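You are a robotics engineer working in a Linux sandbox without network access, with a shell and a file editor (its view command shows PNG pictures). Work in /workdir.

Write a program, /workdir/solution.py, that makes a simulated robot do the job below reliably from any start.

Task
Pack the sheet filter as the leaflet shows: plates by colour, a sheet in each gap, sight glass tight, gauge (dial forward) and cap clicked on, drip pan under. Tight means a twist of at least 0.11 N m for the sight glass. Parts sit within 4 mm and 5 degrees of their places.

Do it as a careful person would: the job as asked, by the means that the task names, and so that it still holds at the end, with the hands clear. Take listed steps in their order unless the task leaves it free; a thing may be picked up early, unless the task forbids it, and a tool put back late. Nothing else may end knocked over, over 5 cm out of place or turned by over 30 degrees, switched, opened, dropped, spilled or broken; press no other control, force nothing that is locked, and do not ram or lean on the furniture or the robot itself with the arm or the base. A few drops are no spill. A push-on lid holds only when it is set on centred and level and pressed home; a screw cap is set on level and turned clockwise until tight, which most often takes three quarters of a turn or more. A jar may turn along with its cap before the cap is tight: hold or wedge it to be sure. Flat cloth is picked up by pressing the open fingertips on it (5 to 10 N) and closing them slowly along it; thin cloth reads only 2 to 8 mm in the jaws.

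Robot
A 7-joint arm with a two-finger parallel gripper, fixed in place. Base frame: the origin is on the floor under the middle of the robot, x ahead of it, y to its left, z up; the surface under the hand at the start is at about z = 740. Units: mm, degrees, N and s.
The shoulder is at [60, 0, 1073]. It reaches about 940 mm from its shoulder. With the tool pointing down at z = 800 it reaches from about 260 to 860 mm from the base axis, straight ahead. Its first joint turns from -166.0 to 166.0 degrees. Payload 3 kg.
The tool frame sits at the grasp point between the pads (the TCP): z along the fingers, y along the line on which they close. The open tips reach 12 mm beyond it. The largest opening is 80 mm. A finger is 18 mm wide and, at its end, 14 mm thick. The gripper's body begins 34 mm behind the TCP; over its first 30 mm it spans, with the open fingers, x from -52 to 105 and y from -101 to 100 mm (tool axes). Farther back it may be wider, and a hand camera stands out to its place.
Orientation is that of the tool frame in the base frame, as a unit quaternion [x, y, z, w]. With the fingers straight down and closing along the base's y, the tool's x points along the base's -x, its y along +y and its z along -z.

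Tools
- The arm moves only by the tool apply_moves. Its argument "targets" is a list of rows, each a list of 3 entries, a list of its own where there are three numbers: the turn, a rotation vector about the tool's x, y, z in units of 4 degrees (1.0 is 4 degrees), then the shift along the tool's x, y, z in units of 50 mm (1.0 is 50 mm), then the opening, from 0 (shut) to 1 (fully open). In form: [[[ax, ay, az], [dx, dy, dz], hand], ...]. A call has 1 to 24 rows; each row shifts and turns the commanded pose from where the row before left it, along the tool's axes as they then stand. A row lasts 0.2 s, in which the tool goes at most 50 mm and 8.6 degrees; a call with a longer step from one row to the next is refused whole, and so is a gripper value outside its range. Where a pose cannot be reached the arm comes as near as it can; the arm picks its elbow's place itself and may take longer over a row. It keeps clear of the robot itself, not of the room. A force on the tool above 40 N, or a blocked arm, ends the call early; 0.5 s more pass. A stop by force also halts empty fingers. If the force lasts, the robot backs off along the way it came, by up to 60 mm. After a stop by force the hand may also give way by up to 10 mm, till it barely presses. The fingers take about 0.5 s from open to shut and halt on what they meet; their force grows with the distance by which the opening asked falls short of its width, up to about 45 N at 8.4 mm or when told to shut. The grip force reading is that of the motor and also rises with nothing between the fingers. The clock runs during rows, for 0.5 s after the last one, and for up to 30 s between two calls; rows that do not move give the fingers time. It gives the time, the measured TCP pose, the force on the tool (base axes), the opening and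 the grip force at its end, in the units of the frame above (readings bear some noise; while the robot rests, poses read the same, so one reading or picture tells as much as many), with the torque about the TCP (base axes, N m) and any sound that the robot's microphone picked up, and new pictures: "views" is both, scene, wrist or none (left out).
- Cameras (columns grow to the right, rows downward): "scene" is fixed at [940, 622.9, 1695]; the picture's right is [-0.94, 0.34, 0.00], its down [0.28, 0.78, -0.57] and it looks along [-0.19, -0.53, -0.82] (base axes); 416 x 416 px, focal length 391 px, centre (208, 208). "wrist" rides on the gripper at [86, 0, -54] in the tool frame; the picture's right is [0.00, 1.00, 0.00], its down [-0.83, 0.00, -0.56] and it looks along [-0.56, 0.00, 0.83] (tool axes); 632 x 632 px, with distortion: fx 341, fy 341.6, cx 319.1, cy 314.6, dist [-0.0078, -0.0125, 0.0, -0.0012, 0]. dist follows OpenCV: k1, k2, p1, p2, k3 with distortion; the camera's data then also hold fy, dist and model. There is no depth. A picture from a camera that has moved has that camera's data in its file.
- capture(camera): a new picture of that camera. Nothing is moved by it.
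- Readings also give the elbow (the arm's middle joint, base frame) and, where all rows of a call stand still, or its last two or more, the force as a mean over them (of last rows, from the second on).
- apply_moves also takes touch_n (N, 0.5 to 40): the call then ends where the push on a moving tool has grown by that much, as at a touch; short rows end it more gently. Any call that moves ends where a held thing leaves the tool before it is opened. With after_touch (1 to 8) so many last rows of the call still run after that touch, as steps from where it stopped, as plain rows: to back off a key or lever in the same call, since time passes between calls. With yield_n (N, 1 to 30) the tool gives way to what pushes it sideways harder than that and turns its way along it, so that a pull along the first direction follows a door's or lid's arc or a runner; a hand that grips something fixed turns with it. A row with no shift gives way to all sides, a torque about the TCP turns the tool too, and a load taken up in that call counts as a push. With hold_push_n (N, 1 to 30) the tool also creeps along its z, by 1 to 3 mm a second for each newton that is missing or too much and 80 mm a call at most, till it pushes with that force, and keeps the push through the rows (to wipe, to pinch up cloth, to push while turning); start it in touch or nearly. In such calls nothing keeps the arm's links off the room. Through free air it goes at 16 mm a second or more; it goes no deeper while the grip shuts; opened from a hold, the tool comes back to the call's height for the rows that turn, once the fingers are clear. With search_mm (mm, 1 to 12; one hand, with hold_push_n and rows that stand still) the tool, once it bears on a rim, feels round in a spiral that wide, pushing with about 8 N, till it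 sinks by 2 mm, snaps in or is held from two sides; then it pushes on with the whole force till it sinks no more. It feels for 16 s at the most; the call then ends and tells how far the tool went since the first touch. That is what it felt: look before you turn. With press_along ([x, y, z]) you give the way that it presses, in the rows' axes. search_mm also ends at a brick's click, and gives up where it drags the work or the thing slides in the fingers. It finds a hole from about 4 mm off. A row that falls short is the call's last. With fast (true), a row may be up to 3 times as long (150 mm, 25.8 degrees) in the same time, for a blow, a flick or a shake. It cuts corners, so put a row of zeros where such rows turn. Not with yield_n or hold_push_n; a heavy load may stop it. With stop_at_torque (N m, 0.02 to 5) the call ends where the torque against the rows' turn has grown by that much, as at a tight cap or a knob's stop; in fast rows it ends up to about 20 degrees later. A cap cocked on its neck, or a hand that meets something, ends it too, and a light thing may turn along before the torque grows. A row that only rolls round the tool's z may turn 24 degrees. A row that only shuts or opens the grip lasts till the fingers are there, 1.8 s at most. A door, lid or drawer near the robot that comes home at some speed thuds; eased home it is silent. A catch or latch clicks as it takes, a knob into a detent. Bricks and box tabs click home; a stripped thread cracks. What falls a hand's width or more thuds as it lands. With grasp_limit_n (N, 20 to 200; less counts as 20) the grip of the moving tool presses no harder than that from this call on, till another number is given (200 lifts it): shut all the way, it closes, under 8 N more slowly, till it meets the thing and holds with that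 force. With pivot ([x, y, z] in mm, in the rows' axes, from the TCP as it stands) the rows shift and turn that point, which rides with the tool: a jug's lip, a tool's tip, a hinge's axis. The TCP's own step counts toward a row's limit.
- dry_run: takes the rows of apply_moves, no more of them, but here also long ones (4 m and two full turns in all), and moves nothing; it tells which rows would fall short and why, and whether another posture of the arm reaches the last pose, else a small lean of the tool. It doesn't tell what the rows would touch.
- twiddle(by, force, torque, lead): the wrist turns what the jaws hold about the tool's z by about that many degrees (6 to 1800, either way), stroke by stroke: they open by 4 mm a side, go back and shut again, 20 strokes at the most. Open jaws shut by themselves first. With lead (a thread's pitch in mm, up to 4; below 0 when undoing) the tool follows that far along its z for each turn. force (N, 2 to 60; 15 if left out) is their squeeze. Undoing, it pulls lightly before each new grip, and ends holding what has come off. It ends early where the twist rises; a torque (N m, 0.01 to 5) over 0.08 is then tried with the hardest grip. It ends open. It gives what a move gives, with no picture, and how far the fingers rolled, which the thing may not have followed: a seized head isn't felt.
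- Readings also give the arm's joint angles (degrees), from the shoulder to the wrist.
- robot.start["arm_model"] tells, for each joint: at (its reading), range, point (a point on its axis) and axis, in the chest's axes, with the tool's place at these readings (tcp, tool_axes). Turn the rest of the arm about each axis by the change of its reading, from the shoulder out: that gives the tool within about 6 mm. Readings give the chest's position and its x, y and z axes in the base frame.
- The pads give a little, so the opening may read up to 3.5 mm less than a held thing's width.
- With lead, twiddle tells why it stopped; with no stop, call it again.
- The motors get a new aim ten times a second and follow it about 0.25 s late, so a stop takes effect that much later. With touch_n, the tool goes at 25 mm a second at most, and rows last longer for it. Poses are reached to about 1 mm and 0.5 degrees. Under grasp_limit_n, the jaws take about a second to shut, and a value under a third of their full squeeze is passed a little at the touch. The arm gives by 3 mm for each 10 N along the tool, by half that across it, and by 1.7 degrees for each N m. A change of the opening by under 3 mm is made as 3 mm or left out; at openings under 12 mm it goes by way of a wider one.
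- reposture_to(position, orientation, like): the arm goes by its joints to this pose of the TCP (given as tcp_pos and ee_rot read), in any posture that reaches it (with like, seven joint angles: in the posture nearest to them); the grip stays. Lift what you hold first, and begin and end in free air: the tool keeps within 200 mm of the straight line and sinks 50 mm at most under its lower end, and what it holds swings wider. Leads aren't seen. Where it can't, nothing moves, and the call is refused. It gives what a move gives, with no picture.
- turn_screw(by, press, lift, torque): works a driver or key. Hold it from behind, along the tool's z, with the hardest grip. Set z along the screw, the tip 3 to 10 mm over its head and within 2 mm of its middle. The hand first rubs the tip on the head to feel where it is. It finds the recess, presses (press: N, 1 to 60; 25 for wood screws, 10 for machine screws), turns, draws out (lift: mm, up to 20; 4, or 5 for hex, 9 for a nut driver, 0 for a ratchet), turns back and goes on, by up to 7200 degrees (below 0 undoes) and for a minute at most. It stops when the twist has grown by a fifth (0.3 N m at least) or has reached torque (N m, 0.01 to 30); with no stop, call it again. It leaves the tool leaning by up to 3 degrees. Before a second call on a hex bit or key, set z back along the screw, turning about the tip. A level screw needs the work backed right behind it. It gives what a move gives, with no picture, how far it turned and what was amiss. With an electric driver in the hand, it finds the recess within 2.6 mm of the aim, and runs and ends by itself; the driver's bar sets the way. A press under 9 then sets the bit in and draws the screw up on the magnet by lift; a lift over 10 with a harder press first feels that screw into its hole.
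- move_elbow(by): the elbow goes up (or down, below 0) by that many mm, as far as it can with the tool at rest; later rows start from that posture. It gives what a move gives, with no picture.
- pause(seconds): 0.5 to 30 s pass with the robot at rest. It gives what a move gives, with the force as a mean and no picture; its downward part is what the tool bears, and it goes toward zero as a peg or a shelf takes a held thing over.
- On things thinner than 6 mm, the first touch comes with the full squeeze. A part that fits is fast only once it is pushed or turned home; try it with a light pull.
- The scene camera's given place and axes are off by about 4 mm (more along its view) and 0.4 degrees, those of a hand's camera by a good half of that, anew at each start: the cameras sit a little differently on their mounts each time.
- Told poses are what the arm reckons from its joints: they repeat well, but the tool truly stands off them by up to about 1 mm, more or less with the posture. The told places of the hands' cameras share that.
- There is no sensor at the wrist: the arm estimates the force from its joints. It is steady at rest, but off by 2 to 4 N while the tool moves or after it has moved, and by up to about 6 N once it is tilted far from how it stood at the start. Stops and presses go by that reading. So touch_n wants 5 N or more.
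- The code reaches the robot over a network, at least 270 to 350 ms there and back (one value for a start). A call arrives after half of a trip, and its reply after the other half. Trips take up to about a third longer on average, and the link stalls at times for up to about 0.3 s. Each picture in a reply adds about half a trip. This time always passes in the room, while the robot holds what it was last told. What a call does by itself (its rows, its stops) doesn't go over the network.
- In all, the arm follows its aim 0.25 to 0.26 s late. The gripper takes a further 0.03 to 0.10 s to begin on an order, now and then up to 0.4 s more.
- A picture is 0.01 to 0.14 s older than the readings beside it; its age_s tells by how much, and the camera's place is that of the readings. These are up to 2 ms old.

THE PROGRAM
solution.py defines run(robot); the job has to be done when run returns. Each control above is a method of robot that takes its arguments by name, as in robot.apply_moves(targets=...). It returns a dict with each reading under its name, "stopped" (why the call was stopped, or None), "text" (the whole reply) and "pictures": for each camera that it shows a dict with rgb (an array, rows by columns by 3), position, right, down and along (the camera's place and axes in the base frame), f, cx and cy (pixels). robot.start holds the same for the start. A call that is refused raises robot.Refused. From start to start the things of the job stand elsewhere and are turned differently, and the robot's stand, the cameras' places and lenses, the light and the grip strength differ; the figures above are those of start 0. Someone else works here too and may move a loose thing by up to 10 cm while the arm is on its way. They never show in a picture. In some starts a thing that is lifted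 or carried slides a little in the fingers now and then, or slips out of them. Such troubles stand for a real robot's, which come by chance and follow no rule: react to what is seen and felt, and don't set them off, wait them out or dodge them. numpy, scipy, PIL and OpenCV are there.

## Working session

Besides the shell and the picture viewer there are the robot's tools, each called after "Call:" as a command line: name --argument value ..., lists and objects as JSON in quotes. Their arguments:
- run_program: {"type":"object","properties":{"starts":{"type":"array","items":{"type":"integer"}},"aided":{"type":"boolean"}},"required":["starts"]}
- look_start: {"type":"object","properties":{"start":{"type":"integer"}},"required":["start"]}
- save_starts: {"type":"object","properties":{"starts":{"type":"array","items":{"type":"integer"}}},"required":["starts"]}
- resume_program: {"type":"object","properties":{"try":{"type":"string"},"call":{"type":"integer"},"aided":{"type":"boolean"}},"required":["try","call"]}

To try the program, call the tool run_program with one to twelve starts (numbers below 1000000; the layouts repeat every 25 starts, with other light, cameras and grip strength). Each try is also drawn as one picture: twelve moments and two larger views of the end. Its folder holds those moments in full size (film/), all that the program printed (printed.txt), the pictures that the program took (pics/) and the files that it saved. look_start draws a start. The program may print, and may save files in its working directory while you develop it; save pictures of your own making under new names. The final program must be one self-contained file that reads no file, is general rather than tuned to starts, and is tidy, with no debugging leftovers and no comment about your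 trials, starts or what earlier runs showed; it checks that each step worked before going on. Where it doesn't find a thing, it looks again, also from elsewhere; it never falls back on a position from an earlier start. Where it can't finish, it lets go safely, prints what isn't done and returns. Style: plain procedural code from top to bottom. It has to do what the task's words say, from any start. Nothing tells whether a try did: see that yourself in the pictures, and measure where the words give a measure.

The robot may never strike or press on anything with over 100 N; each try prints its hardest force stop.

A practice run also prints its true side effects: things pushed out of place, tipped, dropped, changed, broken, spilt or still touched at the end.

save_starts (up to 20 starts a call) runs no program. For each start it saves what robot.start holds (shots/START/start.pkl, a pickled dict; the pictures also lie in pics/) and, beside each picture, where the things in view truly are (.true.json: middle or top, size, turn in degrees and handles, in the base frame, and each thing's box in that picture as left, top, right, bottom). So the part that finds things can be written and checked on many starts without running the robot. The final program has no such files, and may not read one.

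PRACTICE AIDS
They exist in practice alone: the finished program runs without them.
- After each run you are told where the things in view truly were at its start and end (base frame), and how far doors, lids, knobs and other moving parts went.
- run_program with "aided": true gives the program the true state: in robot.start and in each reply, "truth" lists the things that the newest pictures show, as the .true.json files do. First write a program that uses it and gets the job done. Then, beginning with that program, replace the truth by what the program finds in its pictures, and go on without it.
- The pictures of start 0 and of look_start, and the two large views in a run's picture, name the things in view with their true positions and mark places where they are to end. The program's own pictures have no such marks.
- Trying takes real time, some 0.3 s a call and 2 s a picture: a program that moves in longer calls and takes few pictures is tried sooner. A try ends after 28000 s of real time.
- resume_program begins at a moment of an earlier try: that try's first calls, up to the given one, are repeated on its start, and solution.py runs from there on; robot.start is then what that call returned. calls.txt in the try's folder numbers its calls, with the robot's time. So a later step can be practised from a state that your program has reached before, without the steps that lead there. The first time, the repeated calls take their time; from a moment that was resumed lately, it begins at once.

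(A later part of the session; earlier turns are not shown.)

```bash
cd /workdir/dev/src; sed -n 148,166p b_shapes.py; cat i_grips.py; cat k_steps.py
```

```text
FILTER = make_shape(filter_solids() + PORTS["solids"]) | dict(rests=[(pose(), 360)], play=WIDE)
RED, BLUE, SHEET = plate_model("red"), plate_model("blue"), sheet_model()
PLATE_ROW, SHEET_ROW = row_model([RED, RED, BLUE, BLUE], 50, 200, 26), row_model([SHEET] * 5, 38, 192, 34)
GAUGE, GLASS, CAP, PAN = gauge_model(), glass_model(), cap_model(), pan_model()
# Ways to set the fingertips against the front of the pan's knob.
PAN_PUSHES = [make_grip((x, -90.1 - tip_depth(90 - lean), z + tip_depth(lean)), way, lean * way[0], 0, gap, 40 + abs(x))
              for x, gap in ((0, 0), (-7, 0), (7, 0), (-22, 30), (22, 30)) for z in (6, 11, 16) for way in (X, -X)
              for lean in (0, 3, 6, 9, 14, 22)]
HOLDER_PUSHES = [holder_push(way, lean, y) for way in ways_round(15) for lean in (0, 5, 10, 20) for y in (-15, 0, 15)]
BOARD = make_shape([("pale", box(-27.8, 27.8, -104.7, 104.7, 0, 8)), ("pale", post(13.8, 8, 23.6, y=-72.1)),
                    (None, post(5.4, 22.6, 23.65, y=-72.1))], margin=8) | dict(
    rests=[(pose(), 360)], play=LEVEL, stride=15 * Y, holder=True,
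    pads=[(x, y, 8) for x in (-14, 14) for y in range(-25, 96, 15)])
LEAFLET = make_shape([("grey", np.vstack([box(-210, 210, -96.5, -93, 0, 1), box(-210, 210, 55, 58, 263, 265)])),
                      (None, box(-210, 210, -94, 96.5, 0, 3))], 8, margin=15) | dict(
    rests=[(pose(), 360)], play=WIDE)
RACK = make_shape([("brown", box(x - 14, x + 14, y - 5, y + 5, 20, 110)) for x in range(-84, 85, 42) for y in (-40, 40)]
                  + [(None, box(-112, 112, -62, 62, 0, 10)), ("pale", box(-105, 105, -20, 20, 9, 10.1))], 8) | dict(
    rests=[(pose(), 180)], play=LEVEL)


# ---------------------------------------------------------------- choosing grips

def drawn_back(tools, distance=50, aside=(0, 0, 0)):
    """Tool poses drawn back along the fingers. Any step aside is made on the first 17 mm."""
    back = tools @ pose(-distance * Z)
    back[..., :3, 3] += np.multiply(aside, min(1, distance / 17))
    return back


def hindrance(job, tools):
    """An added cost for tool poses like those on the way to which the hand has met something."""
    body = [(0, 100, -60, 1), (0, -100, -60, 1), (0, 0, 0, 1)]
    return sum(150 * (np.abs((tools - tool) @ np.transpose(body)).max((1, 2)) < 25) for tool in job["hindered"])


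def rate_grips(job, name, T, grips, placing=False, need=1.0):
    """For each family of grips that the arm can make on a thing at a pose: the least cost, and the grip."""
    shape, best = job["things"][name][0], {}
    if not grips:
        return best
    tools = T @ np.array([grip["pose"] for grip in grips])
    tilt = np.degrees(np.arccos(np.clip(-tools[:, 2, 2], -1, 1)))
    openings = np.array([grip["thickness"] + shape["release"] if placing else grip["opening"] for grip in grips])
    lifted, bother = raised(tools, shape["lift"]), 0.6 * tilt + hindrance(job, tools)
    tools[:, 2, 3] += [placing * grip["drop"] for grip in grips]
    paths = np.stack([tools, drawn_back(tools, 25), drawn_back(tools), lifted], 1)
    for opening in np.unique(openings[tilt < 70]):
        some = np.flatnonzero((openings == opening) & (tilt < 70))
        for k, cost in zip(some, rate_paths(job, paths[some], opening, (name,), need)[:, -1]):
            family, cost = grips[k]["family"] or id(grips[k]), cost + bother[k] + grips[k]["cost"] / 2
            if cost < best.get(family, (np.inf,))[0]:
                best[family] = cost, grips[k]
    return best


def link(taking, placing):
    """The cheapest way to take a thing and place it without changing the hold: cost, first grip and second grip."""
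    return min(((taking[family][0] + placing[family][0], taking[family][1], placing[family][1])
                for family in taking if family in placing), key=lambda way: way[0], default=(np.inf, None, None))


def free_stands(job, name):
    """Poses in which a thing can be set down on bare table between the other things, within easy reach."""
    shape, others = job["things"][name][0], others_than(job, name)
    known = [carry(T, other["corners"] * (other is not LEAFLET))[:, :2] for other, T in others]
    hull = ConvexHull(np.vstack(known + [on_filter(job, 0, PAN_ENTRY - 60, 0)[:2, 3]])).equations
    spots = carry(on_filter(job, 0, 0, 0), np.mgrid[-500:500:15, -400:400:15, 5:6].reshape(3, -1).T)
    spots = spots[(spots[:, :2] @ hull[:, :2].T + hull[:, 2] < -20).all(1)]
    room = np.minimum(distance_to(others, spots), distance_to(others, spots + 80 * Z))
    reach = np.linalg.norm((spots - job["arm"]["point"][0])[:, :2], axis=1)
    chosen = []
    for k in np.argsort(0.15 * np.abs(reach - 560) - room):
        roomy = room[k] > min(shape["radius"], 65)
        if roomy and len(chosen) < 6 and all(np.linalg.norm(spots[k] - spot) > 90 for spot in chosen):
            chosen.append(spots[k])
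    stands = [flat(*spot[:2], TABLE, yaw) @ pose(-carry(rest, shape["middle"]) * (1, 1, 0)) @ rest
              for spot in chosen for rest, span in shape["stands"] for yaw in range(0, span, 45)]
    return [T for T in stands if distance_to(others, carry(T, shape["at"])).min() > 6]


def square_up(job, name):
    """Settles what no picture can tell: a lying glass's roll, and which way round a plate or a sheet is. A thing
    that seems to sink into the table is raised."""
    shape, T = job["things"][name]
    if name in PLATES + SHEETS:
        T = facing_front(job, T)
    if shape is PAN:
        T = flat(*T[:2, 3], TABLE, yaw_of(T))
    if shape is GLASS and angle_between(T[:3, 2], Z) > 20:
        level = unit(np.cross(Z, T[:3, 2]))
        T = pose(T[:3, 3], np.c_[level, np.cross(T[:3, 2], level), T[:3, 2]])
    job["things"][name] = shape, raised(T, max(0, TABLE - carry(T, shape["corners"])[:, 2].min()))


def plan_move(job, name, goal, most_lean=180):
    """The next move of a thing towards its goal: its cost, the grips to take and to place it, and where it is placed.

    Where one hold won't do, the thing is first set down on the table, twice at the most."""
    square_up(job, name)
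    shape, T = job["things"][name]
    here = rate_grips(job, name, T, shape["grips"])
    there = rate_grips(job, name, goal, [grip for grip in shape["grips"] if grip["lean"] <= most_lean], True)
    ways = [(*link(here, there), goal)]
    for stops in (1, 2):
        if min(way[0] for way in ways) < 150 * stops or not (here and there):
            break
        grips = [grip for grip in shape["grips"] if stops == 2 or grip["family"] or id(grip) in here.keys() | there]
        stands = free_stands(job, name)
        rated = [rate_grips(job, name, stand, grips, need=2) for stand in stands]
        last = [link(some, there)[0] for some in rated]
        for stand, some, finish in zip(stands, rated, last):
            cost, take, place = link(here, some)
            if take and stops == 2:
                finish = min(link(some, other)[0] + rest + 40 for other, rest in zip(rated, last))
            ways.append((cost + finish + 40, take, place, stand))
    log(job, f"plan {name}: direct {ways[0][0]:.0f} best {min(w[0] for w in ways):.0f} of {len(ways)} here {len(here)} there {len(there)}")
    return min(ways, key=lambda way: way[0])


def ease_of(job, name, wanted):
    """How many ways there are to take a thing. The wanted ones count most, and those that lack some room a little."""
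    shape, T = job["things"][name]
    return sum(weight * (20 if family in wanted else 1) for need, weight in ((2, 1), (-8, 0.2), (-25, 0.04))
               for family in rate_grips(job, name, T, shape["grips"], need=need))


def on_top_of(job, base):
    """The names of a thing and of those that lie or stand on it."""
    shape, T = job["things"][base]
    return [base] + [name for name in job["things"] if name != base and "holder" in shape
                     and (np.abs(carry(inverse(T), middle_of(job, name))) < shape["corners"].max(0))[:2].all()]


def shifted(job, names, shift):
    """The job as it would be with some things shifted."""
    return job | dict(things={name: (shape, pose(shift * (name in names)) @ T)
                              for name, (shape, T) in job["things"].items()})


def gap_round(job, names):
    points = np.vstack([carry(T, shape["at"]) for shape, T in map(job["things"].get, names)])
    return distance_to(others_than(job, *names), points).min()


def pad_grips(job, name):
    """Ways to press the nearly shut fingers on a thing from above."""
    shape, T = job["things"][name]
    pads = [pad for pad in carry(T, np.reshape(shape.get("pads", []), (-1, 3)))
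            if shape is not GAUGE or pad[2] > carry(T, 52 * Z)[2] + 10]
    grips = [make_grip(pad + tip_depth(lean) * Z, turn(Z, yaw_of(T)) @ way, lean, 0, PAD_OPENING, 70 + 0.6 * lean)
             for pad in pads for way in ways_round(15) for lean in (0, 4, 8, 15, 30, 45)]
    return [grip | dict(pose=inverse(T) @ grip["pose"]) for grip in grips]


def plan_drags(job, base):
    """The ways in which a thing can be drawn along the table, each as a grip and a shift.

    A holder stays within 40 mm of where it was found."""
    names, grips, ways = on_top_of(job, base), pad_grips(job, base), []
    if not grips:
        return ways
    shape, T = job["things"][base]
    home = job["homes"].setdefault(base, T) if "holder" in shape else T
    tools, gap = T @ np.array([grip["pose"] for grip in grips]), min(4, gap_round(job, names) - 1)
    first = rate_paths(job, np.stack([drawn_back(tools), tools], 1), PAD_OPENING, (base,))[:, -1]
    first += [grip["cost"] for grip in grips]
    some = np.flatnonzero(np.isfinite(first))
    for way in ways_round(30) if len(some) else ():
        shift = (home - T)[:3, 3] * (1, 1, 0) + 40 * way
        if all(gap_round(shifted(job, names, share * shift), names) > gap for share in (0.3, 0.6, 1)):
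            ends = pose(shift) @ tools[some]
            paths = np.stack([pose(shift / 2) @ tools[some], ends, drawn_back(ends)], 1)
            cost = first[some] + rate_paths(job, paths, PAD_OPENING, names)[:, -1]
            if np.isfinite(cost.min()):
                ways.append((grips[some[cost.argmin()]], shift))
    return ways


# ---------------------------------------------------------------- the steps

def slot_in(job, goal):
    """Lowers a plate into its slot, or a sheet into its gap."""
    held, nudges = job["held"], ((0, 0), (0.9, 0), (-0.9, 0), (0, 2), (0, -2))
    if held["shape"] is SHEET:
        set_down(job, goal, nudges, ledge=TABLE + 146.5)
        held["pose"] = inverse(tool_pose(job)) @ goal
    else:
        set_down(job, goal, nudges, 5)


def press(job, rows, force, **options):
    """Pushes the held thing straight down with a steady force."""
    send(job, rest_rows(job, rows), hold_push_n=force, press_along=(-job["aim"][2, :3]).tolist(), **options)
    job["aim"] = tool_pose(job)
    check_hold(job)


def height_over(job, goal):
    return (tool_pose(job) @ job["held"]["pose"])[2, 3] - goal[2, 3]


def seat(job, goal):
    """Lowers the held thing onto its stud or into its socket, and feels round for that if it comes down on the rim."""
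    for x, y in NUDGES:
        look_in_hand(job)
        if height_over(job, goal) > 10:
            slide(job, carrying(job, goal @ flat(x, y, 0), job["held"]["shape"]["lift"]))
            slide(job, carrying(job, goal @ flat(x, y, 0), 18), 15)
        feel_to(job, raised(job["aim"], min(0, 3 - height_over(job, goal))), 7)
        log(job, f"touches at {height_over(job, goal):.1f}")
        if height_over(job, goal) > 8:
            press(job, 12, 9, search_mm=4)
        if height_over(job, goal) < 8:
            return
        slide(job, raised(job["aim"], 30), 15)
    raise Trouble(f"the {job['held']['name']} doesn't find its seat")


def click_on(job, goal):
    """Presses the held thing home till it clicks, or till it holds against a light pull."""
    for _ in range(3):
        job["clicked"] = False
        seat(job, goal)
        press(job, 10, 30)
        press(job, 8, 1)
        if job["clicked"] or slide(job, raised(job["aim"], 8), 4, touch_n=6) and height_over(job, goal) < 2.5:
            return
        log(job, f"no snap at {height_over(job, goal):.1f}")
        slide(job, raised(job["aim"], 30), 15)
    raise Trouble(f"the {job['held']['name']} doesn't click on")


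def screw_on(job, goal):
    """Sets the sight glass on its stud and turns it clockwise till it has twice held against the full twist."""
    seat(job, goal)
    stops = 0
    for _ in range(6):
        job["reply"] = job["robot"].twiddle(by=720, force=20, torque=0.25, lead=1.6)
        job["aim"], job["hand"] = tool_pose(job), width(job) / 80
        stops = stops + 1 if "torque" in str(job["reply"]["stopped"]) else 0
        if stops == 2:
            return
    raise Trouble("the sight glass doesn't come tight")


def plan_stroke(job, travelled, need=1.0):
    """The grip, or the press of the fingers, that takes the pan furthest along its way under the filter, and how far.

    The hand has to be able to draw back anywhere on that way. As it does so it steps away from the filter, as far as
    the pan's front wall lets it."""
    start, best = job["things"]["drip pan"][1], (-np.inf, None, None)
    stops = np.linspace(travelled, PAN_HOME, int(abs(PAN_HOME - travelled) / 3) + 2)
    poses = np.array([start] + [on_filter(job, 0, y, 1) for y in stops])
    choice = [grip | dict(aside=-(12 if y < -50 else np.clip(y + 28, 0, 12)) * start[:3, 1])
              for grip in PAN["grips"] + PAN_PUSHES + pad_grips(job, "drip pan") for y in [grip["pose"][1, 3]]]
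    for opening in {grip["opening"] for grip in choice}:
        grips = [grip for grip in choice if grip["opening"] == opening]
        tools = poses @ np.array([grip["pose"] for grip in grips])[:, None]
        asides = np.array([grip["aside"] for grip in grips])[:, None]
        along = rate_paths(job, tools, opening, ("drip pan",), need)
        for distance in (8, 17, 34, 50):
            some = np.flatnonzero(np.isfinite(along[:, 2]))
            back = drawn_back(tools[some], distance, asides[some])
            along[some] = np.maximum(along[some], rate_paths(job, back, opening, ("drip pan",), need))
        for grip, costs in zip(grips, along[:, 1:]):
            count = np.isfinite(costs).sum()
            merit = (count + 5 * (count == len(stops))) / (100 + costs[count - 1] + 2 * grip["cost"])
            if count > 1 and merit > best[0]:
                best = merit, grip, stops[count - 1]
    if best[1] is None and need < -1:
        raise Trouble("there is no room to move the drip pan on")
    return best[1:] if best[1] else plan_stroke(job, travelled, need - 1.5)


def clear_entry(job):
    """Pushes the empty sheet holder a little aside if its end stands where the pan has to go in."""
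    shape, T = job["things"]["sheet holder"]
    lane = np.vstack([carry(on_filter(job, 0, y, 0), PAN["at"]) for y in (PAN_ENTRY, PAN_ENTRY + 50)])
    gaps = [distance_to([(shape, T @ flat(-shift, 0, 0))], lane).min() for shift in range(40)]
    if gaps[0] > 4:
        return
    shift = next((shift for shift, gap in enumerate(gaps) if gap > 12), 40)
    paths = np.array([[drawn_back(T @ push), T @ push, T @ flat(-shift - 15, 0, 0) @ push] for push in HOLDER_PUSHES])
    cost = rate_paths(job, paths[:, :2], 0)[:, -1] + rate_paths(job, paths, 0, ("sheet holder",))[:, -1]
    if np.isinf(cost.min()):
        raise Trouble("the sheet holder is in the drip pan's way")
    above, beside, end = paths[cost.argmin()]
    log(job, f"room: push holder {shift} {cost.min().round()} {HOLDER_PUSHES[cost.argmin()][:3, 1:].T.round(1).tolist()}")
    set_opening(job, 0)
    travel(job, above)
    if feel_to(job, beside) < 2.5:
        job["things"]["sheet holder"] = shape, T @ flat(feel_to(job, end, 12) - shift, 0, 0)
    go_out(job, 8 * T[:3, 0])


def fetch_pan(job):
    bring(job, "drip pan", on_filter(job, 0, PAN_ENTRY, 0), set_down)


def fittings_bar_pan(job):
    """Whether the gauge and the sight glass, once they are on, would keep the arm from fetching the pan."""
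    fitted = {name: (shape, on_filter(job, *PLACES[name]))
              for name, shape in (("gauge", GAUGE), ("sight glass", GLASS), ("cap", CAP))}
    later = job | dict(things=job["things"] | fitted)
    ends = job["things"]["drip pan"][1], on_filter(job, 0, PAN_ENTRY, 0)
    return np.isinf(link(*[rate_grips(later, "drip pan", T, PAN["grips"], need=3) for T in ends])[0])


def make_stroke(job, grip, end):
    """Moves the pan along its way: held in the jaws, drawn by the fingers pressed on it, or pushed by its knob."""
    name, goal = "drip pan", on_filter(job, 0, end, 0)
    missing = (goal - job["things"][name][1])[:3, 3] * (1, 1, 0)
    if grip["thickness"]:
        take_hold(job, name, grip)
        slide(job, carrying(job, goal @ flat(0, -missing @ goal[:3, 1], 1.5)), 5)
        feel_to(job, carrying(job, goal, 1.5))
        slide(job, raised(job["aim"], -1.5))
        release(job)
    elif grip["opening"] == PAD_OPENING:
        drag(job, name, grip, missing)
    else:
        close_in(job, name, grip)
        feel_to(job, goal @ grip["pose"])
        job["things"][name] = PAN, tool_pose(job) @ inverse(grip["pose"])
        go_out(job, grip["aside"])


def slide_pan_under(job):
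    """Sets the pan down in front of the filter and moves it in, changing the hold as often as the room demands."""
    name, slack, reason = "drip pan", 1, "the drip pan doesn't go under"
    locate(job, name)
    for _ in range(20):
        travelled = (inverse(on_filter(job, 0, 0, 0)) @ job["things"][name][1])[1, 3]
        try:
            if not pan_on_its_way(job):
                fetch_pan(job)
                continue
            if travelled > PAN_HOME - slack:
                return
            grip, end = plan_stroke(job, travelled)
            log(job, f"stroke {travelled:.0f} to {end:.0f} grip {grip['pose'][:3, 3].round()} lean {grip['lean']} o{grip['opening']}")
            make_stroke(job, grip, end)
            slack = 3 if end > PAN_HOME - 3 else 1
            if confirm(job, name, [take_picture(job)], (4, 4, 0, 0, 0, 3), 0.55, PAN_LAGS):
                continue
        except Trouble as trouble:
            log(job, "TROUBLE", trouble)
            reason, slack = str(trouble), 3
            if job["held"]:
                release(job)
            let_go(job)
        locate(job, name)
    raise Trouble(reason)


def fit_part(job, name):
    """One step of the leaflet."""
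    goal = on_filter(job, *PLACES[name])
    if name in PLATES + SHEETS:
        bring(job, name, goal, slot_in)
    elif name == "gauge":
        clear_entry(job)
        if fittings_bar_pan(job):
            locate(job, "drip pan")
            fetch_pan(job)
        locate(job, "sight glass")
        locate(job, name)
        bring(job, name, goal, click_on)
    elif name == "sight glass":
        locate(job, name)
        bring(job, name, goal, screw_on, most_lean=0)
    elif name == "cap":
        job["things"].setdefault(name, (CAP, job["things"]["board"][1] @ flat(0, 70, 7)))
        locate(job, name)
        bring(job, name, goal, click_on)
    else:
        slide_pan_under(job)


def insist(job, step, *details):
    """Does a step. If it fails, frees the hand and does it once more."""
    try:
        step(job, *details)
    except (Trouble, job["robot"].Refused) as trouble:  # DEVAS
        log(job, "TROUBLE again:", trouble)
        let_go(job)
        step(job, *details)


def run(robot):
    start = robot.start
    job = dict(robot=robot, reply=start, arm=make_arm(start), things={}, homes={}, floor=TABLE + 265, held=None,
               hand=1.0, clicked=False, hindered=[], correction=np.eye(4), left=list(PLACES))
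    rest = job["aim"] = tool_pose(job)
    job["mount"] = inverse(rest) @ make_view(start["pictures"]["wrist"])["told"]
    try:
        insist(job, survey)
        while job["left"]:
            insist(job, fit_part, job["left"][0])
            job["left"].pop(0)
        print("The filter is packed.")
    except (Trouble, robot.Refused) as trouble:
        print(f"Stopped: {trouble}. Not done: {', '.join(job['left'])}.")
    try:
        if job["held"]:
            let_go(job)
        insist(job, travel, raised(rest, 60))
    except (Trouble, robot.Refused) as trouble:
        print(f"The hand stays where it is: {trouble}.")
```

```bash
cd /workdir/dev/src; cat j_handling.py z_dev.py
```

```text
# ---------------------------------------------------------------- taking and placing

def confirm(job, name, views, play, least, lags=()):
    """Whether the pictures show a thing about where it is thought to be, or lagging behind that along its own y.
    If so, its pose is brought up to date."""
    (shape, T), others = job["things"][name], others_than(job, name)
    seen, share = max((refine(views, shape, T @ flat(0, -lag, 0), others, play, (10, 7, 4, 3, 2))
                       for lag in (0, *lags)), key=lambda found: found[1])
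    note(job, f"confirm{len(views)} {name} moved {np.round(apart(seen, T), 1)} colour {colour_share(views, shape, seen, others):.2f}", share, seen)
    keep(job, "confirm", views[-1], name, seen, T)
    if share < least or name in PLATES and colour_share(views, shape, seen, others) < 0.3:
        return False
    job["things"][name] = shape, seen
    return True


def find_dial(job, views):
    """Turns the gauge's model round if the pictures show the dark back where the dial should be."""
    T, evidence = job["things"]["gauge"][1], 0
    for view in views:
        prepare(view, [])
        facing = unit(view["eye"][:3, 3] - carry(T, 52 * Z)) @ T[:3, 1]
        face = carry(T @ flat(0, 11 * np.sign(facing), 52), rod(12, 0 * Y, 0.1 * Y))
        column, row = np.round(project(view, face[in_sight(view, face, others_than(job, "gauge"))])).astype(int).T
        evidence += facing ** 3 * (view["colours"][COLOURS.index("black"), row, column] / 255 - 0.4).sum()
    log(job, f"dial {evidence:.1f}")
    job["things"]["gauge"] = GAUGE, T @ flat(0, 0, 0, 180 * (evidence < -0.3))


def locate(job, name):
    """Looks at a thing from two sides. If it isn't where it was, searches for it."""
    square_up(job, name)
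    shape, centre = job["things"][name][0], middle_of(job, name)
    set_opening(job, 80)
    distances = 3 * shape["radius"] * np.array([1, 1.25, 1.6]) + 60 * (shape["radius"] < 70)
    views = look_round(job, centre, distances, (-45, 45), name=name)
    if not confirm(job, name, views, shape["play"], 0.55, PAN_LAGS if shape is PAN else ()):
        views.append(look_at(job, centre, (330, 400), pitch=80))
        find(job, name, shape, views, centre, 150)
    if shape is GAUGE:
        find_dial(job, views)
    square_up(job, name)


def come_in(job, name, tool, aside):
    """Feels the way down to a tool pose from a little above it."""
    slide(job, drawn_back(tool, 30, aside))
    if any(aside) and feel_to(job, drawn_back(tool, 17, aside)) > 2.5 or feel_to(job, tool) > 2.5:
        job["hindered"].append(tool)
        raise Trouble(f"something is in the fingers' way to the {name}")


def go_out(job, aside):
    tool = job["aim"]
    for distance in (17, 50) if any(aside) else (50,):
        slide(job, drawn_back(tool, distance, aside), 15)


def close_in(job, name, grip):
    """Brings the open fingers round a thing, after a last look at it from close by."""
    set_opening(job, grip["opening"])
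    travel(job, drawn_back(job["things"][name][1] @ grip["pose"], 50, grip["aside"]))
    if not confirm(job, name, [take_picture(job)], (3, 3, 0, 0, 0, 3), 0.4):
        raise Trouble(f"the {name} is not where it was")
    come_in(job, name, job["things"][name][1] @ grip["pose"], grip["aside"])


def take_hold(job, name, grip):
    close_in(job, name, grip)
    set_opening(job, 0)
    if not has_hold(job, grip["thickness"]):
        set_opening(job, grip["opening"])
        raise Trouble(f"the fingers missed the {name}")
    shape, T = job["things"].pop(name)
    job["held"] = grip | dict(name=name, shape=shape, pose=inverse(grip["pose"]), origin=T)


def check_hold(job):
    if not has_hold(job, job["held"]["thickness"]):
        raise Trouble(f"the {job['held']['name']} slipped out of the fingers")


def carrying(job, goal, height=0):
    """The tool pose that brings the held thing to a pose, or to a height above it."""
    return raised(goal @ inverse(job["held"]["pose"]), height)


def fit_in_hand(view, shape, expected, others):
    """The pose of a held thing, which may have slid and turned between the pads, and how well it fits."""
    tool, best = view["tool"], (-np.inf, 0, expected)
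    down, closing, dial = unit(-tool[2, :3] * (1, 0, 1)), tool[:3, 1], expected[:3, 1]
    axes, play = tool[:3, :3], (1.5, 0.3, 1.5, 0.3, 2, 0.3)
    if shape is GAUGE and abs(dial @ closing) < 0.5:
        axes, play = np.c_[np.cross(closing, dial), closing, dial], (1.5, 0.3, 1, 0.3, 0.5, 3)
    for sunk, angle in [(sunk, angle) for sunk in range(0, 22, 3) for angle in (0, -4, 4, -9, 9, -15, 15)]:
        guess = tool @ pose(sunk * down, turn(Y, angle)) @ inverse(tool) @ expected
        T, share = refine([view], shape, guess, others, play, (14, 8, 5, 3, 2), axes)
        merit = share - 0.003 * sum(apart(T, expected)) - 0.08 * bool(sunk or angle)
        if merit > best[0]:
            best = merit, share, T
        if best[0] > 0.85:
            break
    return best[1:]


def look_in_hand(job):
    """Sees how the thing sits between the fingers, in case it has slid."""
    check_hold(job)
    view, held = take_picture(job), job["held"]
    share, T = fit_in_hand(view, held["shape"], view["tool"] @ held["pose"], list(job["things"].values()))
    change = inverse(view["tool"]) @ T @ inverse(held["pose"])
    log(job, f"in hand {held['name']} {share:.2f} {change[:3, 3].round(1)} {rotation_vector(change[:3, :3]).round(1)}")
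    keep(job, "hand", view, held["name"], T, view["tool"] @ held["pose"])
    if share > 0.3:
        held["pose"] = inverse(view["tool"]) @ T


def release(job):
    """Eases off, opens the fingers a little and draws the hand back."""
    held, job["held"] = job["held"], None
    job["things"][held["name"]] = held["shape"], tool_pose(job) @ held["pose"]
    slide(job, raised(job["aim"], np.clip((tool_pose(job) - job["aim"])[2, 3], 0, 1.5)))
    set_opening(job, held["thickness"] + held["shape"]["release"])
    go_out(job, held["aside"])


def set_down(job, goal, nudges=((0, 0),), slack=9, ledge=TABLE):
    """Lowers the held thing to a pose, or till the fingertips are at the height of a ledge. If it meets something on
    the way, lifts it and tries again a little aside."""
    for x, y in nudges:
        look_in_hand(job)
        aim, lift = goal @ flat(x, y, 0), job["held"]["shape"]["lift"]
        slide(job, carrying(job, aim, lift))
        slide(job, carrying(job, aim, lift - 22))
        tips = carry(carrying(job, aim), box(-9, 9, 0, 0, 12, 12))[:, 2].min()
        left = feel_to(job, carrying(job, aim, max(-1.5, ledge - tips)))
        check_hold(job)
        log(job, f"set down left {left:.1f} over {height_over(job, goal):.1f}")
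        if left < slack:
            return
        slide(job, carrying(job, aim, lift))
    raise Trouble(f"the {job['held']['name']} doesn't go down")


def let_go(job):
    """Frees the hand after trouble. A thing that is still held is put back where it came from."""
    held = job["held"]
    if held and has_hold(job, held["thickness"]):
        home = job["homes"].get(held["name"], held["origin"])
        try:
            slide(job, raised(job["aim"], 25))
            travel(job, carrying(job, home, held["shape"]["lift"]))
            set_down(job, home, ((0, 0), (1, 0), (-1, 0)))
        except Trouble:
            feel_to(job, raised(job["aim"], TABLE + 15 - job["aim"][2, 3]))
    if held:
        release(job)
    else:
        back_off(job)


def move(job, name, take, place, target, finish=set_down):
    """Takes a thing, carries it to a pose unless it sits there already, and fits it there."""
    there = misplacement(job, name, target)[0] < 8
    take_hold(job, name, take)
    log(job, f"took {name} lean {take['lean']} drop {take['drop']} o{take['opening']}")
    held = job["held"]
    held.update(pose=inverse(place["pose"]), origin=held["origin"] @ take["pose"] @ inverse(place["pose"]))
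    if not there or apart(held["origin"], target)[1] > 8:
        slide(job, raised(job["aim"], held["shape"]["lift"]), 20)
        check_hold(job)
        travel(job, carrying(job, target, held["shape"]["lift"]))
    finish(job, target)
    release(job)


def drag(job, name, grip, shift):
    """Presses the fingers on a thing and draws it, with whatever lies on it, along the table."""
    names, tool = on_top_of(job, name), job["things"][name][1] @ grip["pose"]
    log(job, f"room: drag {names} {(inverse(on_filter(job, 0, 0, 0))[:3, :3] @ shift).round()} lean {grip['lean']}")
    set_opening(job, grip["opening"])
    travel(job, drawn_back(tool, 50, grip["aside"]))
    come_in(job, name, raised(tool, 3), grip["aside"])
    push = dict(press_along=(-tool[2, :3]).tolist())
    send(job, rest_rows(job, 6), hold_push_n=8, **push)
    start = job["aim"] = tool_pose(job)
    slide(job, pose(shift) @ start, 4, hold_push_n=8, **push)
    send(job, rest_rows(job, 5), hold_push_n=1, **push)
    job["aim"] = tool_pose(job)
    job["things"] = shifted(job, names, (job["aim"] - start)[:3, 3] * (1, 1, 0))["things"]
    slide(job, raised(job["aim"], 3))
    go_out(job, grip["aside"])


def set_aside(job, name):
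    locate(job, name)
    shape, T = job["things"][name]
    here = rate_grips(job, name, T, shape["grips"])
    cost, *way = min(((*link(here, rate_grips(job, name, stand, shape["grips"], need=2)), stand)
                      for stand in free_stands(job, name)), key=lambda way: way[0], default=[np.inf])
    log(job, f"room: aside {name} {cost:.0f}")
    if np.isinf(cost):
        raise Trouble(f"the {name} can't be set aside")
    move(job, name, *way)


def make_room(job, name, goal):
    """Makes a thing easier to take: draws it, or its holder, along the table, or sets a part beside it aside."""
    base = next((base for base in job["things"] if name in on_top_of(job, base)[1:]), name)
    wanted = rate_grips(job, name, goal, job["things"][name][0]["grips"], True)
    options = [(ease_of(shifted(job, on_top_of(job, base), shift), name, wanted), drag, base, grip, shift)
               for grip, shift in plan_drags(job, base)]
    for other in [other for other in job["left"][-3:] if other != name and other in job["things"]]:
        without = job | dict(things={key: thing for key, thing in job["things"].items() if key != other})
        options.append((0.7 * ease_of(without, name, wanted), set_aside, other))
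    ease, action, *details = max(options, key=lambda option: option[0], default=(0, None))
    if ease <= ease_of(job, name, wanted):
        raise Trouble(f"there is no way to hold the {name}")
    action(job, *details)


def misplacement(job, name, goal):
    """How far a thing is from its place, and by what angle it is turned. Round things may face any way, and a sheet
    is judged by the part of it that shows."""
    shape, T = job["things"][name]
    angle = angle_between(T[:3, 2], goal[:3, 2]) if shape is GLASS or shape is CAP else apart(T, goal)[1]
    spot = 105 * Z if shape is SHEET else shape["middle"]
    return np.linalg.norm(carry(T, spot) - carry(goal, spot)), angle


def pan_on_its_way(job):
    """Whether the pan stands in line with the gap under the filter. Once it is well inside, the gap guides it."""
    local = inverse(on_filter(job, 0, 0, 0)) @ job["things"]["drip pan"][1]
    limit = 15 if local[1, 3] > -135 else 6
    return PAN_ENTRY - 8 < local[1, 3] < 0 and abs(local[0, 3]) < limit and abs(yaw_of(local)) < 0.7 * limit


def in_place(job, name, goal):
    distance, angle = misplacement(job, name, goal)
    log(job, f"off {distance:.1f} {angle:.1f}")
    return pan_on_its_way(job) if name == "drip pan" else distance < 3.2 and angle < 4


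def bring(job, name, goal, finish, most_lean=180):
    """Gets a thing to its place, beginning anew from wherever it is seen after anything goes wrong."""
    reason = f"the {name} is not seen in its place"
    for _ in range(10):
        fitted = finish in (slot_in, set_down)
        try:
            cost, take, place, target = plan_move(job, name, goal, most_lean)
            if np.isinf(cost):
                make_room(job, name, goal)
            elif target is not goal:
                move(job, name, take, place, target)
            else:
                move(job, name, take, place, goal, finish)
                fitted = True
                seen = name not in SHEETS and confirm(job, name, [take_picture(job)], (0.6,) * 5 + (2,), 0.4)
                if seen and in_place(job, name, goal):
                    job["things"][name] = job["things"][name][0], goal
                    return
        except Trouble as trouble:
            log(job, "TROUBLE", trouble)
            reason = str(trouble)
            let_go(job)
        locate(job, name)
        if fitted and in_place(job, name, goal):
            return
    raise Trouble(reason)


def note(job, name, rating, T):  # DEV
    if T is not None:
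        F = job["things"]["filter"][1] if "filter" in job["things"] and name != "filter" else np.eye(4)
        L = inverse(F) @ T
        log(job, f"{name} {rating:.2f} {L[:3, 3].round(1)} yaw {yaw_of(L):.1f} tilt {angle_between(L[:3, 2], Z):.1f}")
    else:
        log(job, name + " none")


def log(job, *text):
    print(*text, file=job["robot"].txt, flush=True)


def keep(job, tag, view, name, *poses):
    import pickle
    with open("kept.pkl", "ab") as f:
        pickle.dump((tag, job["robot"].n, name, poses, {k: v[1] for k, v in job["things"].items()}), f)
```

```bash
cd /workdir/dev/src; cat e_pictures.py f_fitting.py g_search.py
```

```text
# ---------------------------------------------------------------- pictures

def make_view(picture, correction=np.eye(4)):
    axes = np.array([picture["right"], picture["down"], picture["along"]], float).T
    told = pose(picture["position"], Rotation.from_matrix(axes).as_matrix())
    image = cv2.GaussianBlur(picture["rgb"].astype(np.float32), (0, 0), 0.7)
    image *= 190 / np.percentile(image.max(2), 85)
    return dict(told=told, eye=told @ correction, image=image, size=len(image), blind=[],
                focal=np.array([picture["f"], picture.get("fy", picture["f"])]),
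                centre=np.array([picture["cx"], picture["cy"]]) - 0.5, distortion=picture.get("dist", [0] * 5))


def finger_shape(opening):
    solids = [box(-22, 22, -104, 104, -110, -32)]
    for s in (-1, 1):
        inner = s * opening / 2
        solids += [box(-10.5, 10.5, inner - s, inner + s * 15.5, -11, 13.5),
                   np.vstack([box(-10.5, 10.5, inner + s * 5, inner + s * 17, -9, -8),
                              box(-13, 13, inner + s * 12, inner + s * 28, -26, -25)]),
                   box(-13, 13, inner + s * 6, inner + s * 28, -40, -23)]
    return make_shape([(None, corners) for corners in solids], 100)


def take_picture(job):
    reply = job["robot"].capture(camera="wrist")
    view = make_view(reply["pictures"]["wrist"], job["correction"])
    view["tool"] = view["told"] @ inverse(job["mount"])
    view["blind"] = [(finger_shape(width(job)), view["tool"])]
    return view


def project(view, points):
    points, eye = np.asarray(points), view["eye"]
    x, y, depth = eye[:3, :3].T @ (points.reshape(-1, 3) - eye[:3, 3]).T
    x, y = np.clip(np.array([x, y]) / np.maximum(depth, 1), -1.6, 1.6)
    k1, k2, p1, p2, k3 = view["distortion"]
    r = x * x + y * y
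    scale = 1 + r * (k1 + r * (k2 + r * k3)) + 2 * (p1 * y + p2 * x)
    pixels = np.array([x * scale + p2 * r, y * scale + p1 * r]).T * view["focal"] + view["centre"]
    return pixels.reshape(points.shape[:-1] + (2,))


def look_at(job, target, distances, bearing=0, pitch=65, name=None):
    """Takes a picture of a point from the best pose near the wanted distance, bearing and pitch.

    The bearing is that of the camera's gaze, counted from the direction in which the arm reaches. Given the name
    of a thing, poses from which other things hide it are avoided. For a point that is out of reach, a nearer one
    has to do."""
    target = np.asarray(target, float)
    outward = np.degrees(np.arctan2(*(target - job["arm"]["point"][0])[1::-1]))
    poses, penalty = [], []
    for rank, distance in enumerate(distances):
        for aside in (0, -20, 20, -45, 45, -75, 75):
            for steeper in (0, -12, 12, -24, -36):
                gaze = turn(Z, outward + bearing + aside) @ turn(Y, pitch + steeper)
                axes = gaze @ np.array([Y, Z, X]).T @ turn(X, -9)
                poses.append([pose(target - distance * gaze[:, 0], axes) @ inverse(job["mount"])])
                penalty.append(12 * rank + 0.4 * abs(aside) + 0.7 * abs(steeper))
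    cost = rate_paths(job, poses, width(job), need=20)[:, 0] + penalty
    if np.isinf(cost.min()):
        nearer = job["arm"]["point"][0] * (1, 1, 0) + turn(Z, outward) @ (600, 0, TABLE + 100) - target
        if np.linalg.norm(nearer) < 60:
            raise Trouble("there is no pose to look from")
        return look_at(job, target + 60 * unit(nearer), distances, bearing, pitch, name)
    for k in np.flatnonzero(np.isfinite(cost)) if name else ():
        shape, T = job["things"][name]
        marks, eye = carry(T, shape["at"][:60]), (poses[k][0] @ job["mount"])[:3, 3]
        seen = ~np.any([hidden(other, place, marks, eye) for other, place in others_than(job, name)], 0)
        cost[k] -= 40 * np.log(seen.mean() + 0.02)
    travel(job, poses[cost.argmin()][0])
    return take_picture(job)



# ---------------------------------------------------------------- fitting models to pictures

def sample(image, pixels):
    spots = pixels.reshape(len(pixels), -1, 2).astype(np.float32)
    values = [cv2.remap(image, spots[k:k + 30000], None, cv2.INTER_LINEAR, borderMode=cv2.BORDER_REPLICATE)
              for k in range(0, len(spots), 30000)]
    return np.concatenate(values).reshape(pixels.shape[:-1] + image.shape[2:])


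def hidden(shape, T, points, eye):
    """Which points the thing hides from the eye."""
    points, eye = carry(inverse(T), points), carry(inverse(T), eye)
    covered = np.zeros(len(points), bool)
    sight = unit(points - eye)
    near = np.flatnonzero(np.linalg.norm(np.cross(shape["middle"] - eye, sight), axis=1) < shape["radius"])
    for faces in shape["faces"] if len(near) else ():
        here = points[near] @ faces[:, :3].T + faces[:, 3] + 0.3
        there = faces[:, :3] @ eye + faces[:, 3] + 0.3
        share = here / (here - there + 1e-12)
        enters = np.where(here > there, share, 0).max(1)
        leaves = np.where(here < there, share, 1).min(1)
        covered[near] |= np.maximum(enters, 0) < np.minimum(leaves, 1)
    return covered


def in_sight(view, points, things):
    pixels = project(view, points)
    seen = ((pixels > 5) & (pixels < view["size"] - 6)).all(1) & (carry(inverse(view["eye"]), points)[:, 2] > 15)
    for shape, T in [*view["blind"], *things]:
        seen[seen] = ~hidden(shape, T, points[seen], view["eye"][:3, 3])
    return seen


def outline(view, shape, T, others):
    """Points and directions of the thing's edges that the picture should show."""
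    sight = unit(carry(inverse(T), view["eye"][:3, 3]) - shape["at"])
    f1, f2 = (sight * shape["n1"]).sum(1), (sight * shape["n2"]).sum(1)
    sharp = (shape["n1"] * shape["n2"]).sum(1) < 0.9
    picked = np.flatnonzero((f1 * f2 < 0) | (sharp & (np.minimum(f1, f2) > 0.12)))
    picked = picked[in_sight(view, carry(T, shape["at"][picked]), [(shape, T), *others])]
    return carry(T, shape["at"][picked]), shape["along"][picked] @ T[:3, :3].T


def find_edges(view, points, along, reach):
    """For each point: the way to the nearest edge in pixels, its weight, and pixels gained per mm of shift."""
    pixels = project(view, points)
    tangent = unit(project(view, points + along) - pixels)
    normal = tangent[:, ::-1] * (1, -1)
    steps = np.arange(-reach - 1.5, reach + 1.51, 0.5)
    line = pixels[:, None] + steps[:, None] * normal[:, None]
    profile = sum(sample(view["image"], line + s * tangent[:, None]) for s in (-1.5, 0, 1.5)) / 3
    slope = np.linalg.norm(profile[:, 2:] - profile[:, :-2], axis=2)
    left, middle, right, steps = slope[:, :-2], slope[:, 1:-1], slope[:, 2:], steps[2:-2]
    merit = np.where((middle >= left) & (middle > right), np.sqrt(middle) * np.exp(-(steps / reach) ** 2), 0)
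    best = np.arange(len(pixels)), merit.argmax(1)
    a, b, c = left[best], middle[best], right[best]
    offset = steps[best[1]] + 0.25 * np.clip((a - c) / np.minimum(a - 2 * b + c, -1e-6), -2, 2)
    weight = np.where(merit[best] > 0, np.clip((b - 2.5) / 10, 0, 1), 0)
    gain = np.stack([((project(view, points + 0.1 * e) - pixels) * normal).sum(1) * 10 for e in np.eye(3)], 1)
    return offset, weight, gain


def refine(views, shape, T, others, play, reaches=(6, 4, 3, 2, 2), axes=np.eye(3), camera_play=(0,) * 6):
    """Fits a pose to the pictures. Gives it, and the share of its edges that were found in place.

    play tells how far the thing may shift along and turn about the given axes, camera_play the same
    for the camera on its mount."""
    scale = np.r_[play, camera_play] * np.tile(np.repeat([1, np.pi / 180], 3), 2)
    total, share = np.zeros(12), 0.0
    for reach in reaches:
        middle, rows = carry(T, shape["middle"]), []
        for view in views:
            points, along = outline(view, shape, T, others)
            if len(points):
                offset, weight, gain = find_edges(view, points, along, reach)
                eye = view["eye"]
                rows.append(np.c_[gain @ axes, np.cross(points - middle, gain) @ axes, -gain @ eye[:3, :3],
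                                  -np.cross(points - eye[:3, 3], gain) @ eye[:3, :3], offset, weight])
        if sum(map(len, rows)) < 12:
            return T, 0.0
        rows = np.vstack(rows)
        rates, offset, weight, step = rows[:, :12] * scale, rows[:, 12], rows[:, 13], np.zeros(12)
        for _ in range(5):
            trust = weight / (1 + ((offset - rates @ step) / (0.3 * reach)) ** 2)
            step = np.linalg.solve(rates.T * trust @ rates + 4 * np.eye(12), rates.T * trust @ offset - 4 * total)
        share = (weight * (np.abs(offset - rates @ step) < 1.2)).mean()
        total, step = total + step, step * scale
        swing = Rotation.from_rotvec(axes @ step[3:6]).as_matrix()
        T = pose(middle + axes @ step[:3], swing) @ pose(-middle) @ T
        for view in views:
            view["eye"] = view["eye"] @ pose(step[6:9], Rotation.from_rotvec(step[9:]).as_matrix())
    return T, share


# ---------------------------------------------------------------- searching pictures

def ramp(values, low, high):
    return np.clip((values - low) / (high - low), 0, 1)


def as_bytes(maps):
    return np.array([np.uint8(255 * values + 0.5) for values in maps])


def colour_maps(image):
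    """How much each pixel looks like each colour. Hues and brightness are counted from those of the table's wood."""
    r, g, b = np.moveaxis(np.log(image + 3), 2, 0)
    wood = (np.abs(g - r + 0.35) < 0.25) & (np.abs(b - g + 0.35) < 0.27) & (r > 4.1)
    wood[len(image) * 2 // 3:] = False
    green, blue, light = [tone - (np.median(tone[wood]) if wood.mean() > 0.05 else usual)
                          for tone, usual in ((g - r, -0.28), (b - g, -0.33), (g, 4.9))]
    maps = dict(green=ramp(green, 0.26, 0.38) * ramp(blue, 0.42, 0.3),
                red=ramp(green, -0.03, -0.18) * ramp(blue - green, 0.25, 0.4),
                blue=ramp(blue, 0.36, 0.48) * ramp(green, 0.25, 0.4),
                grey=ramp(green + blue, 0.1, 0.28) * ramp(green, 0.45, 0.33) * ramp(light, -1.2, -0.7)
                * ramp(blue, -0.06, 0.04),
                yellow=ramp(green - blue, 0.15, 0.35) * ramp(light, -0.1, 0.2),
                brass=ramp(green - blue, 0.12, 0.35),
                pale=ramp(green, -0.02, 0.07) * ramp(green - blue, 0.0, 0.1) * ramp(light, -0.4, -0.1),
                brown=ramp(green, 0.0, -0.15) * ramp(light, -0.2, -0.6))
    maps["wood"] = 1 - np.maximum.reduce([maps[c] for c in ("green", "blue", "grey", "pale")])
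    maps["white"] = maps["grey"] * ramp(light, -0.45, -0.1)
    maps["black"] = (ramp(light - 0.45 * maps["grey"], -0.55, -0.9)
                     * (1 - np.maximum.reduce([maps[c] for c in ("green", "red", "blue")])))
    return as_bytes([maps[colour] for colour in COLOURS])


def edge_maps(image):
    """For twelve directions, how clearly an edge runs that way at or near each pixel."""
    dy, dx = np.gradient(image, axis=(0, 1))
    c, s = (dx * dx - dy * dy).sum(2), (2 * dx * dy).sum(2)
    square = np.hypot(c, s) + 1e-6
    strength = ramp(np.sqrt(square), 2.5, 9)
    agreement = (-(c * np.cos(t) + s * np.sin(t)) / square for t in np.arange(12) * np.pi / 6)
    return as_bytes(cv2.blur(cv2.dilate(np.float32(strength * ramp(a, 0.6, 0.93)), np.ones((3, 3))), (3, 3))
                    for a in agreement)


def prepare(view, things):
    """Adds to a view what a search needs: its maps, and which pixels show neither the hand nor a known thing."""
    if "colours" not in view:
        view.update(colours=colour_maps(view["image"]), edges=edge_maps(view["image"]))
    free = view["free"] = np.zeros((view["size"],) * 2, np.uint8)
    free[1:-1, 1:-1] = 1
    for shape, T in [*view["blind"], *things]:
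        for _, corners in shape["solids"]:
            pixels = project(view, carry(T, np.vstack(corners[:, None] + corners) / 2))
            cv2.fillConvexPoly(free, cv2.convexHull(pixels.astype(np.int32)), 0)


def read_maps(view, maps, layer, pixels, counted):
    """The mean of the maps' values at the counted pixels that are free, and the share of them that is free."""
    column, row = np.moveaxis(np.clip(pixels + 0.5, 0, view["size"] - 1).astype(int), -1, 0)
    free = counted & (view["free"][row, column] > 0)
    values = view[maps][layer, row, column] / 255
    return (values * free).sum(1) / (free.sum(1) + 0.1), free.sum(1) / (counted.sum(1) + 0.1)


def agreed(values, weights):
    """A mean over views that is high only if none of them speaks against it, and enough of them show the thing."""
    total = np.sum(weights, 0)
    mean = np.exp((np.log(np.add(values, 0.1)) * weights).sum(0) / (total + 1e-6)) - 0.1
    return mean * ramp(total / min(len(weights), 2), 0.1, 0.7)


def rate_poses(views, shape, axes, places, rough=False):
    """How well colours and edges in the pictures agree with the thing, turned by axes, at each of the places."""
    values, weights = [], []
    picked = np.linspace(0, len(shape["spots"]) - 1, 40 if rough else 150).astype(int)
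    spots, normals = shape["spots"][picked] @ axes.T, shape["normals"][picked] @ axes.T
    colours = shape["colours"][picked]
    beside = colours == COLOURS.index("wood")
    at, along, n1, n2 = [shape[key][:700] @ axes.T for key in ("at", "along", "n1", "n2")]
    for view in views:
        sight = unit(view["eye"][:3, 3] - places - axes @ shape["middle"])
        pixels, facing = project(view, places[:, None] + spots), sight @ normals.T > 0.15
        value, weight = read_maps(view, "colours", colours, pixels, facing & ~beside)
        if (colours != colours[0]).any():
            value = np.sqrt(value * read_maps(view, "colours", colours, pixels, facing & (colours == colours[0]))[0])
        if beside.any():
            bare, share = read_maps(view, "colours", colours, pixels, facing & beside)
            value *= 1 - (1 - bare) * ramp(share, 0, 0.3)
        if not rough:
            f1, f2 = sight @ n1.T, sight @ n2.T
            shown = (f1 * f2 < 0) | (((n1 * n2).sum(1) < 0.9) & (np.minimum(f1, f2) > 0.12))
            some = np.flatnonzero(shown.mean(0) > 0.15)[:90]
            pixels = project(view, places[:, None] + at[some])
            run = project(view, places[:, None] + at[some] + along[some]) - pixels
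            layer = np.round(np.arctan2(run[..., 1], run[..., 0]) * 12 / np.pi).astype(int) % 12
            value *= 0.3 + 0.7 * read_maps(view, "edges", layer, pixels, shown[:, some])[0]
        values.append(value)
        weights.append(weight ** 2)
    return agreed(values, weights)


def colour_share(views, shape, T, others):
    """How much of the thing's surface in sight has the right colour."""
    points, normals, values, weights = carry(T, shape["spots"]), shape["normals"] @ T[:3, :3].T, [], []
    own = shape["colours"] != COLOURS.index("wood")
    for view in views:
        if "colours" not in view:
            prepare(view, [])
        facing = (unit(view["eye"][:3, 3] - points) * normals).sum(1) > 0.15
        facing &= ~hidden(shape, T, points, view["eye"][:3, 3])
        seen = facing & in_sight(view, points, others)
        column, row = np.round(project(view, points[seen])).astype(int).T
        values.append(view["colours"][shape["colours"][seen], row, column].sum() / 255 / (seen.sum() + 0.1))
        weights.append((seen & own).sum() / ((facing & own).sum() + 0.1))
    return agreed(values, weights)


def propose(views, shape, centre, reach, others, count):
    """The likeliest poses of a thing that lies in one of its rests, turned any way, within reach of a point."""
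    solid = [(other, T) for other, T in others if "holder" not in other]
    for view in views:
        prepare(view, solid)
    step = np.clip(shape["radius"] / 14, 5, 14)
    grid = np.mgrid[-reach:reach:step, -reach:reach:step, :1].reshape(3, -1).T
    grid = grid[np.linalg.norm(grid, axis=1) < reach] + (centre[0], centre[1], TABLE)
    probes = np.mgrid[-1:2, -1:2, :1].reshape(3, -1).T * shape["radius"] * 0.3
    found = []
    for rest, span in shape["rests"]:
        middle = carry(rest, shape["middle"])
        pixels = [project(view, grid[:, None] + middle[2] * Z + probes) for view in views]
        tint = agreed(*zip(*[read_maps(view, "colours", shape["colours"][0], at, np.ones(at.shape[:2], bool))
                             for view, at in zip(views, pixels)]))
        likely = grid[np.argsort(-tint)[:min(2500, (tint > 0.05).sum())]]
        for yaw in np.arange(0, span, np.degrees(1.5 * step / shape["radius"])) if len(likely) else ():
            T = flat(0, 0, 0, yaw) @ pose(-middle * (1, 1, 0)) @ rest
            places = likely[np.argsort(-rate_poses(views, shape, T[:3, :3], likely + T[:3, 3], rough=True))[:120]]
            rating = rate_poses(views, shape, T[:3, :3], places + T[:3, 3])
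            found += [(rating[k], pose(places[k]) @ T) for k in np.argsort(-rating)[:count]]
    kept = []
    for _, T in sorted(found, key=lambda pair: -pair[0]):
        marks = carry(T, shape["at"][:40])
        gaps = [np.linalg.norm(marks - other, axis=1).max() for _, other in kept]
        alike = sum(np.linalg.norm((marks - other).mean(0)) < 0.5 * shape["radius"] for _, other in kept)
        if min(gaps, default=np.inf) > 2.5 * step and alike < count / 2 and distance_to(solid, marks).min() > -step:
            kept.append((T, marks))
        if len(kept) == count:
            break
    return [T for T, _ in kept]


def fit(views, shape, T, others, play=None):
    """Refines a pose. Gives how well the thing then fits the pictures, and the pose."""
    reaches = (10, 7, 4, 3, 2) if shape["radius"] > 120 else (7, 5, 3, 2, 2)
    T, share = refine(views, shape, T, others, play or shape["play"], reaches)
    return share * colour_share(views, shape, T, others), T


def search(views, shape, centre, reach, others, count=14):
    """How well the thing fits the pictures at the best of its likely poses, and that pose."""
    found = [fit(views, shape, T, others) for T in propose(views, shape, centre, reach, others, count)]
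    ring = np.clip(shape["radius"] / 16, 2.5, 9) * np.array(ways_round(60))
    for hops in ([s * shape["stride"] for s in (-1, 1) if "stride" in shape], ring, ring[:, [1, 0, 2]]):
        rating, T = max(found, key=lambda pair: pair[0], default=(0.0, None))
        found += [fit(views, shape, pose(flat(0, 0, 0, yaw_of(T))[:3, :3] @ hop) @ T, others)
                  for hop in hops if rating > 0.1]
    return max(found, key=lambda pair: pair[0], default=(0.0, None))
```

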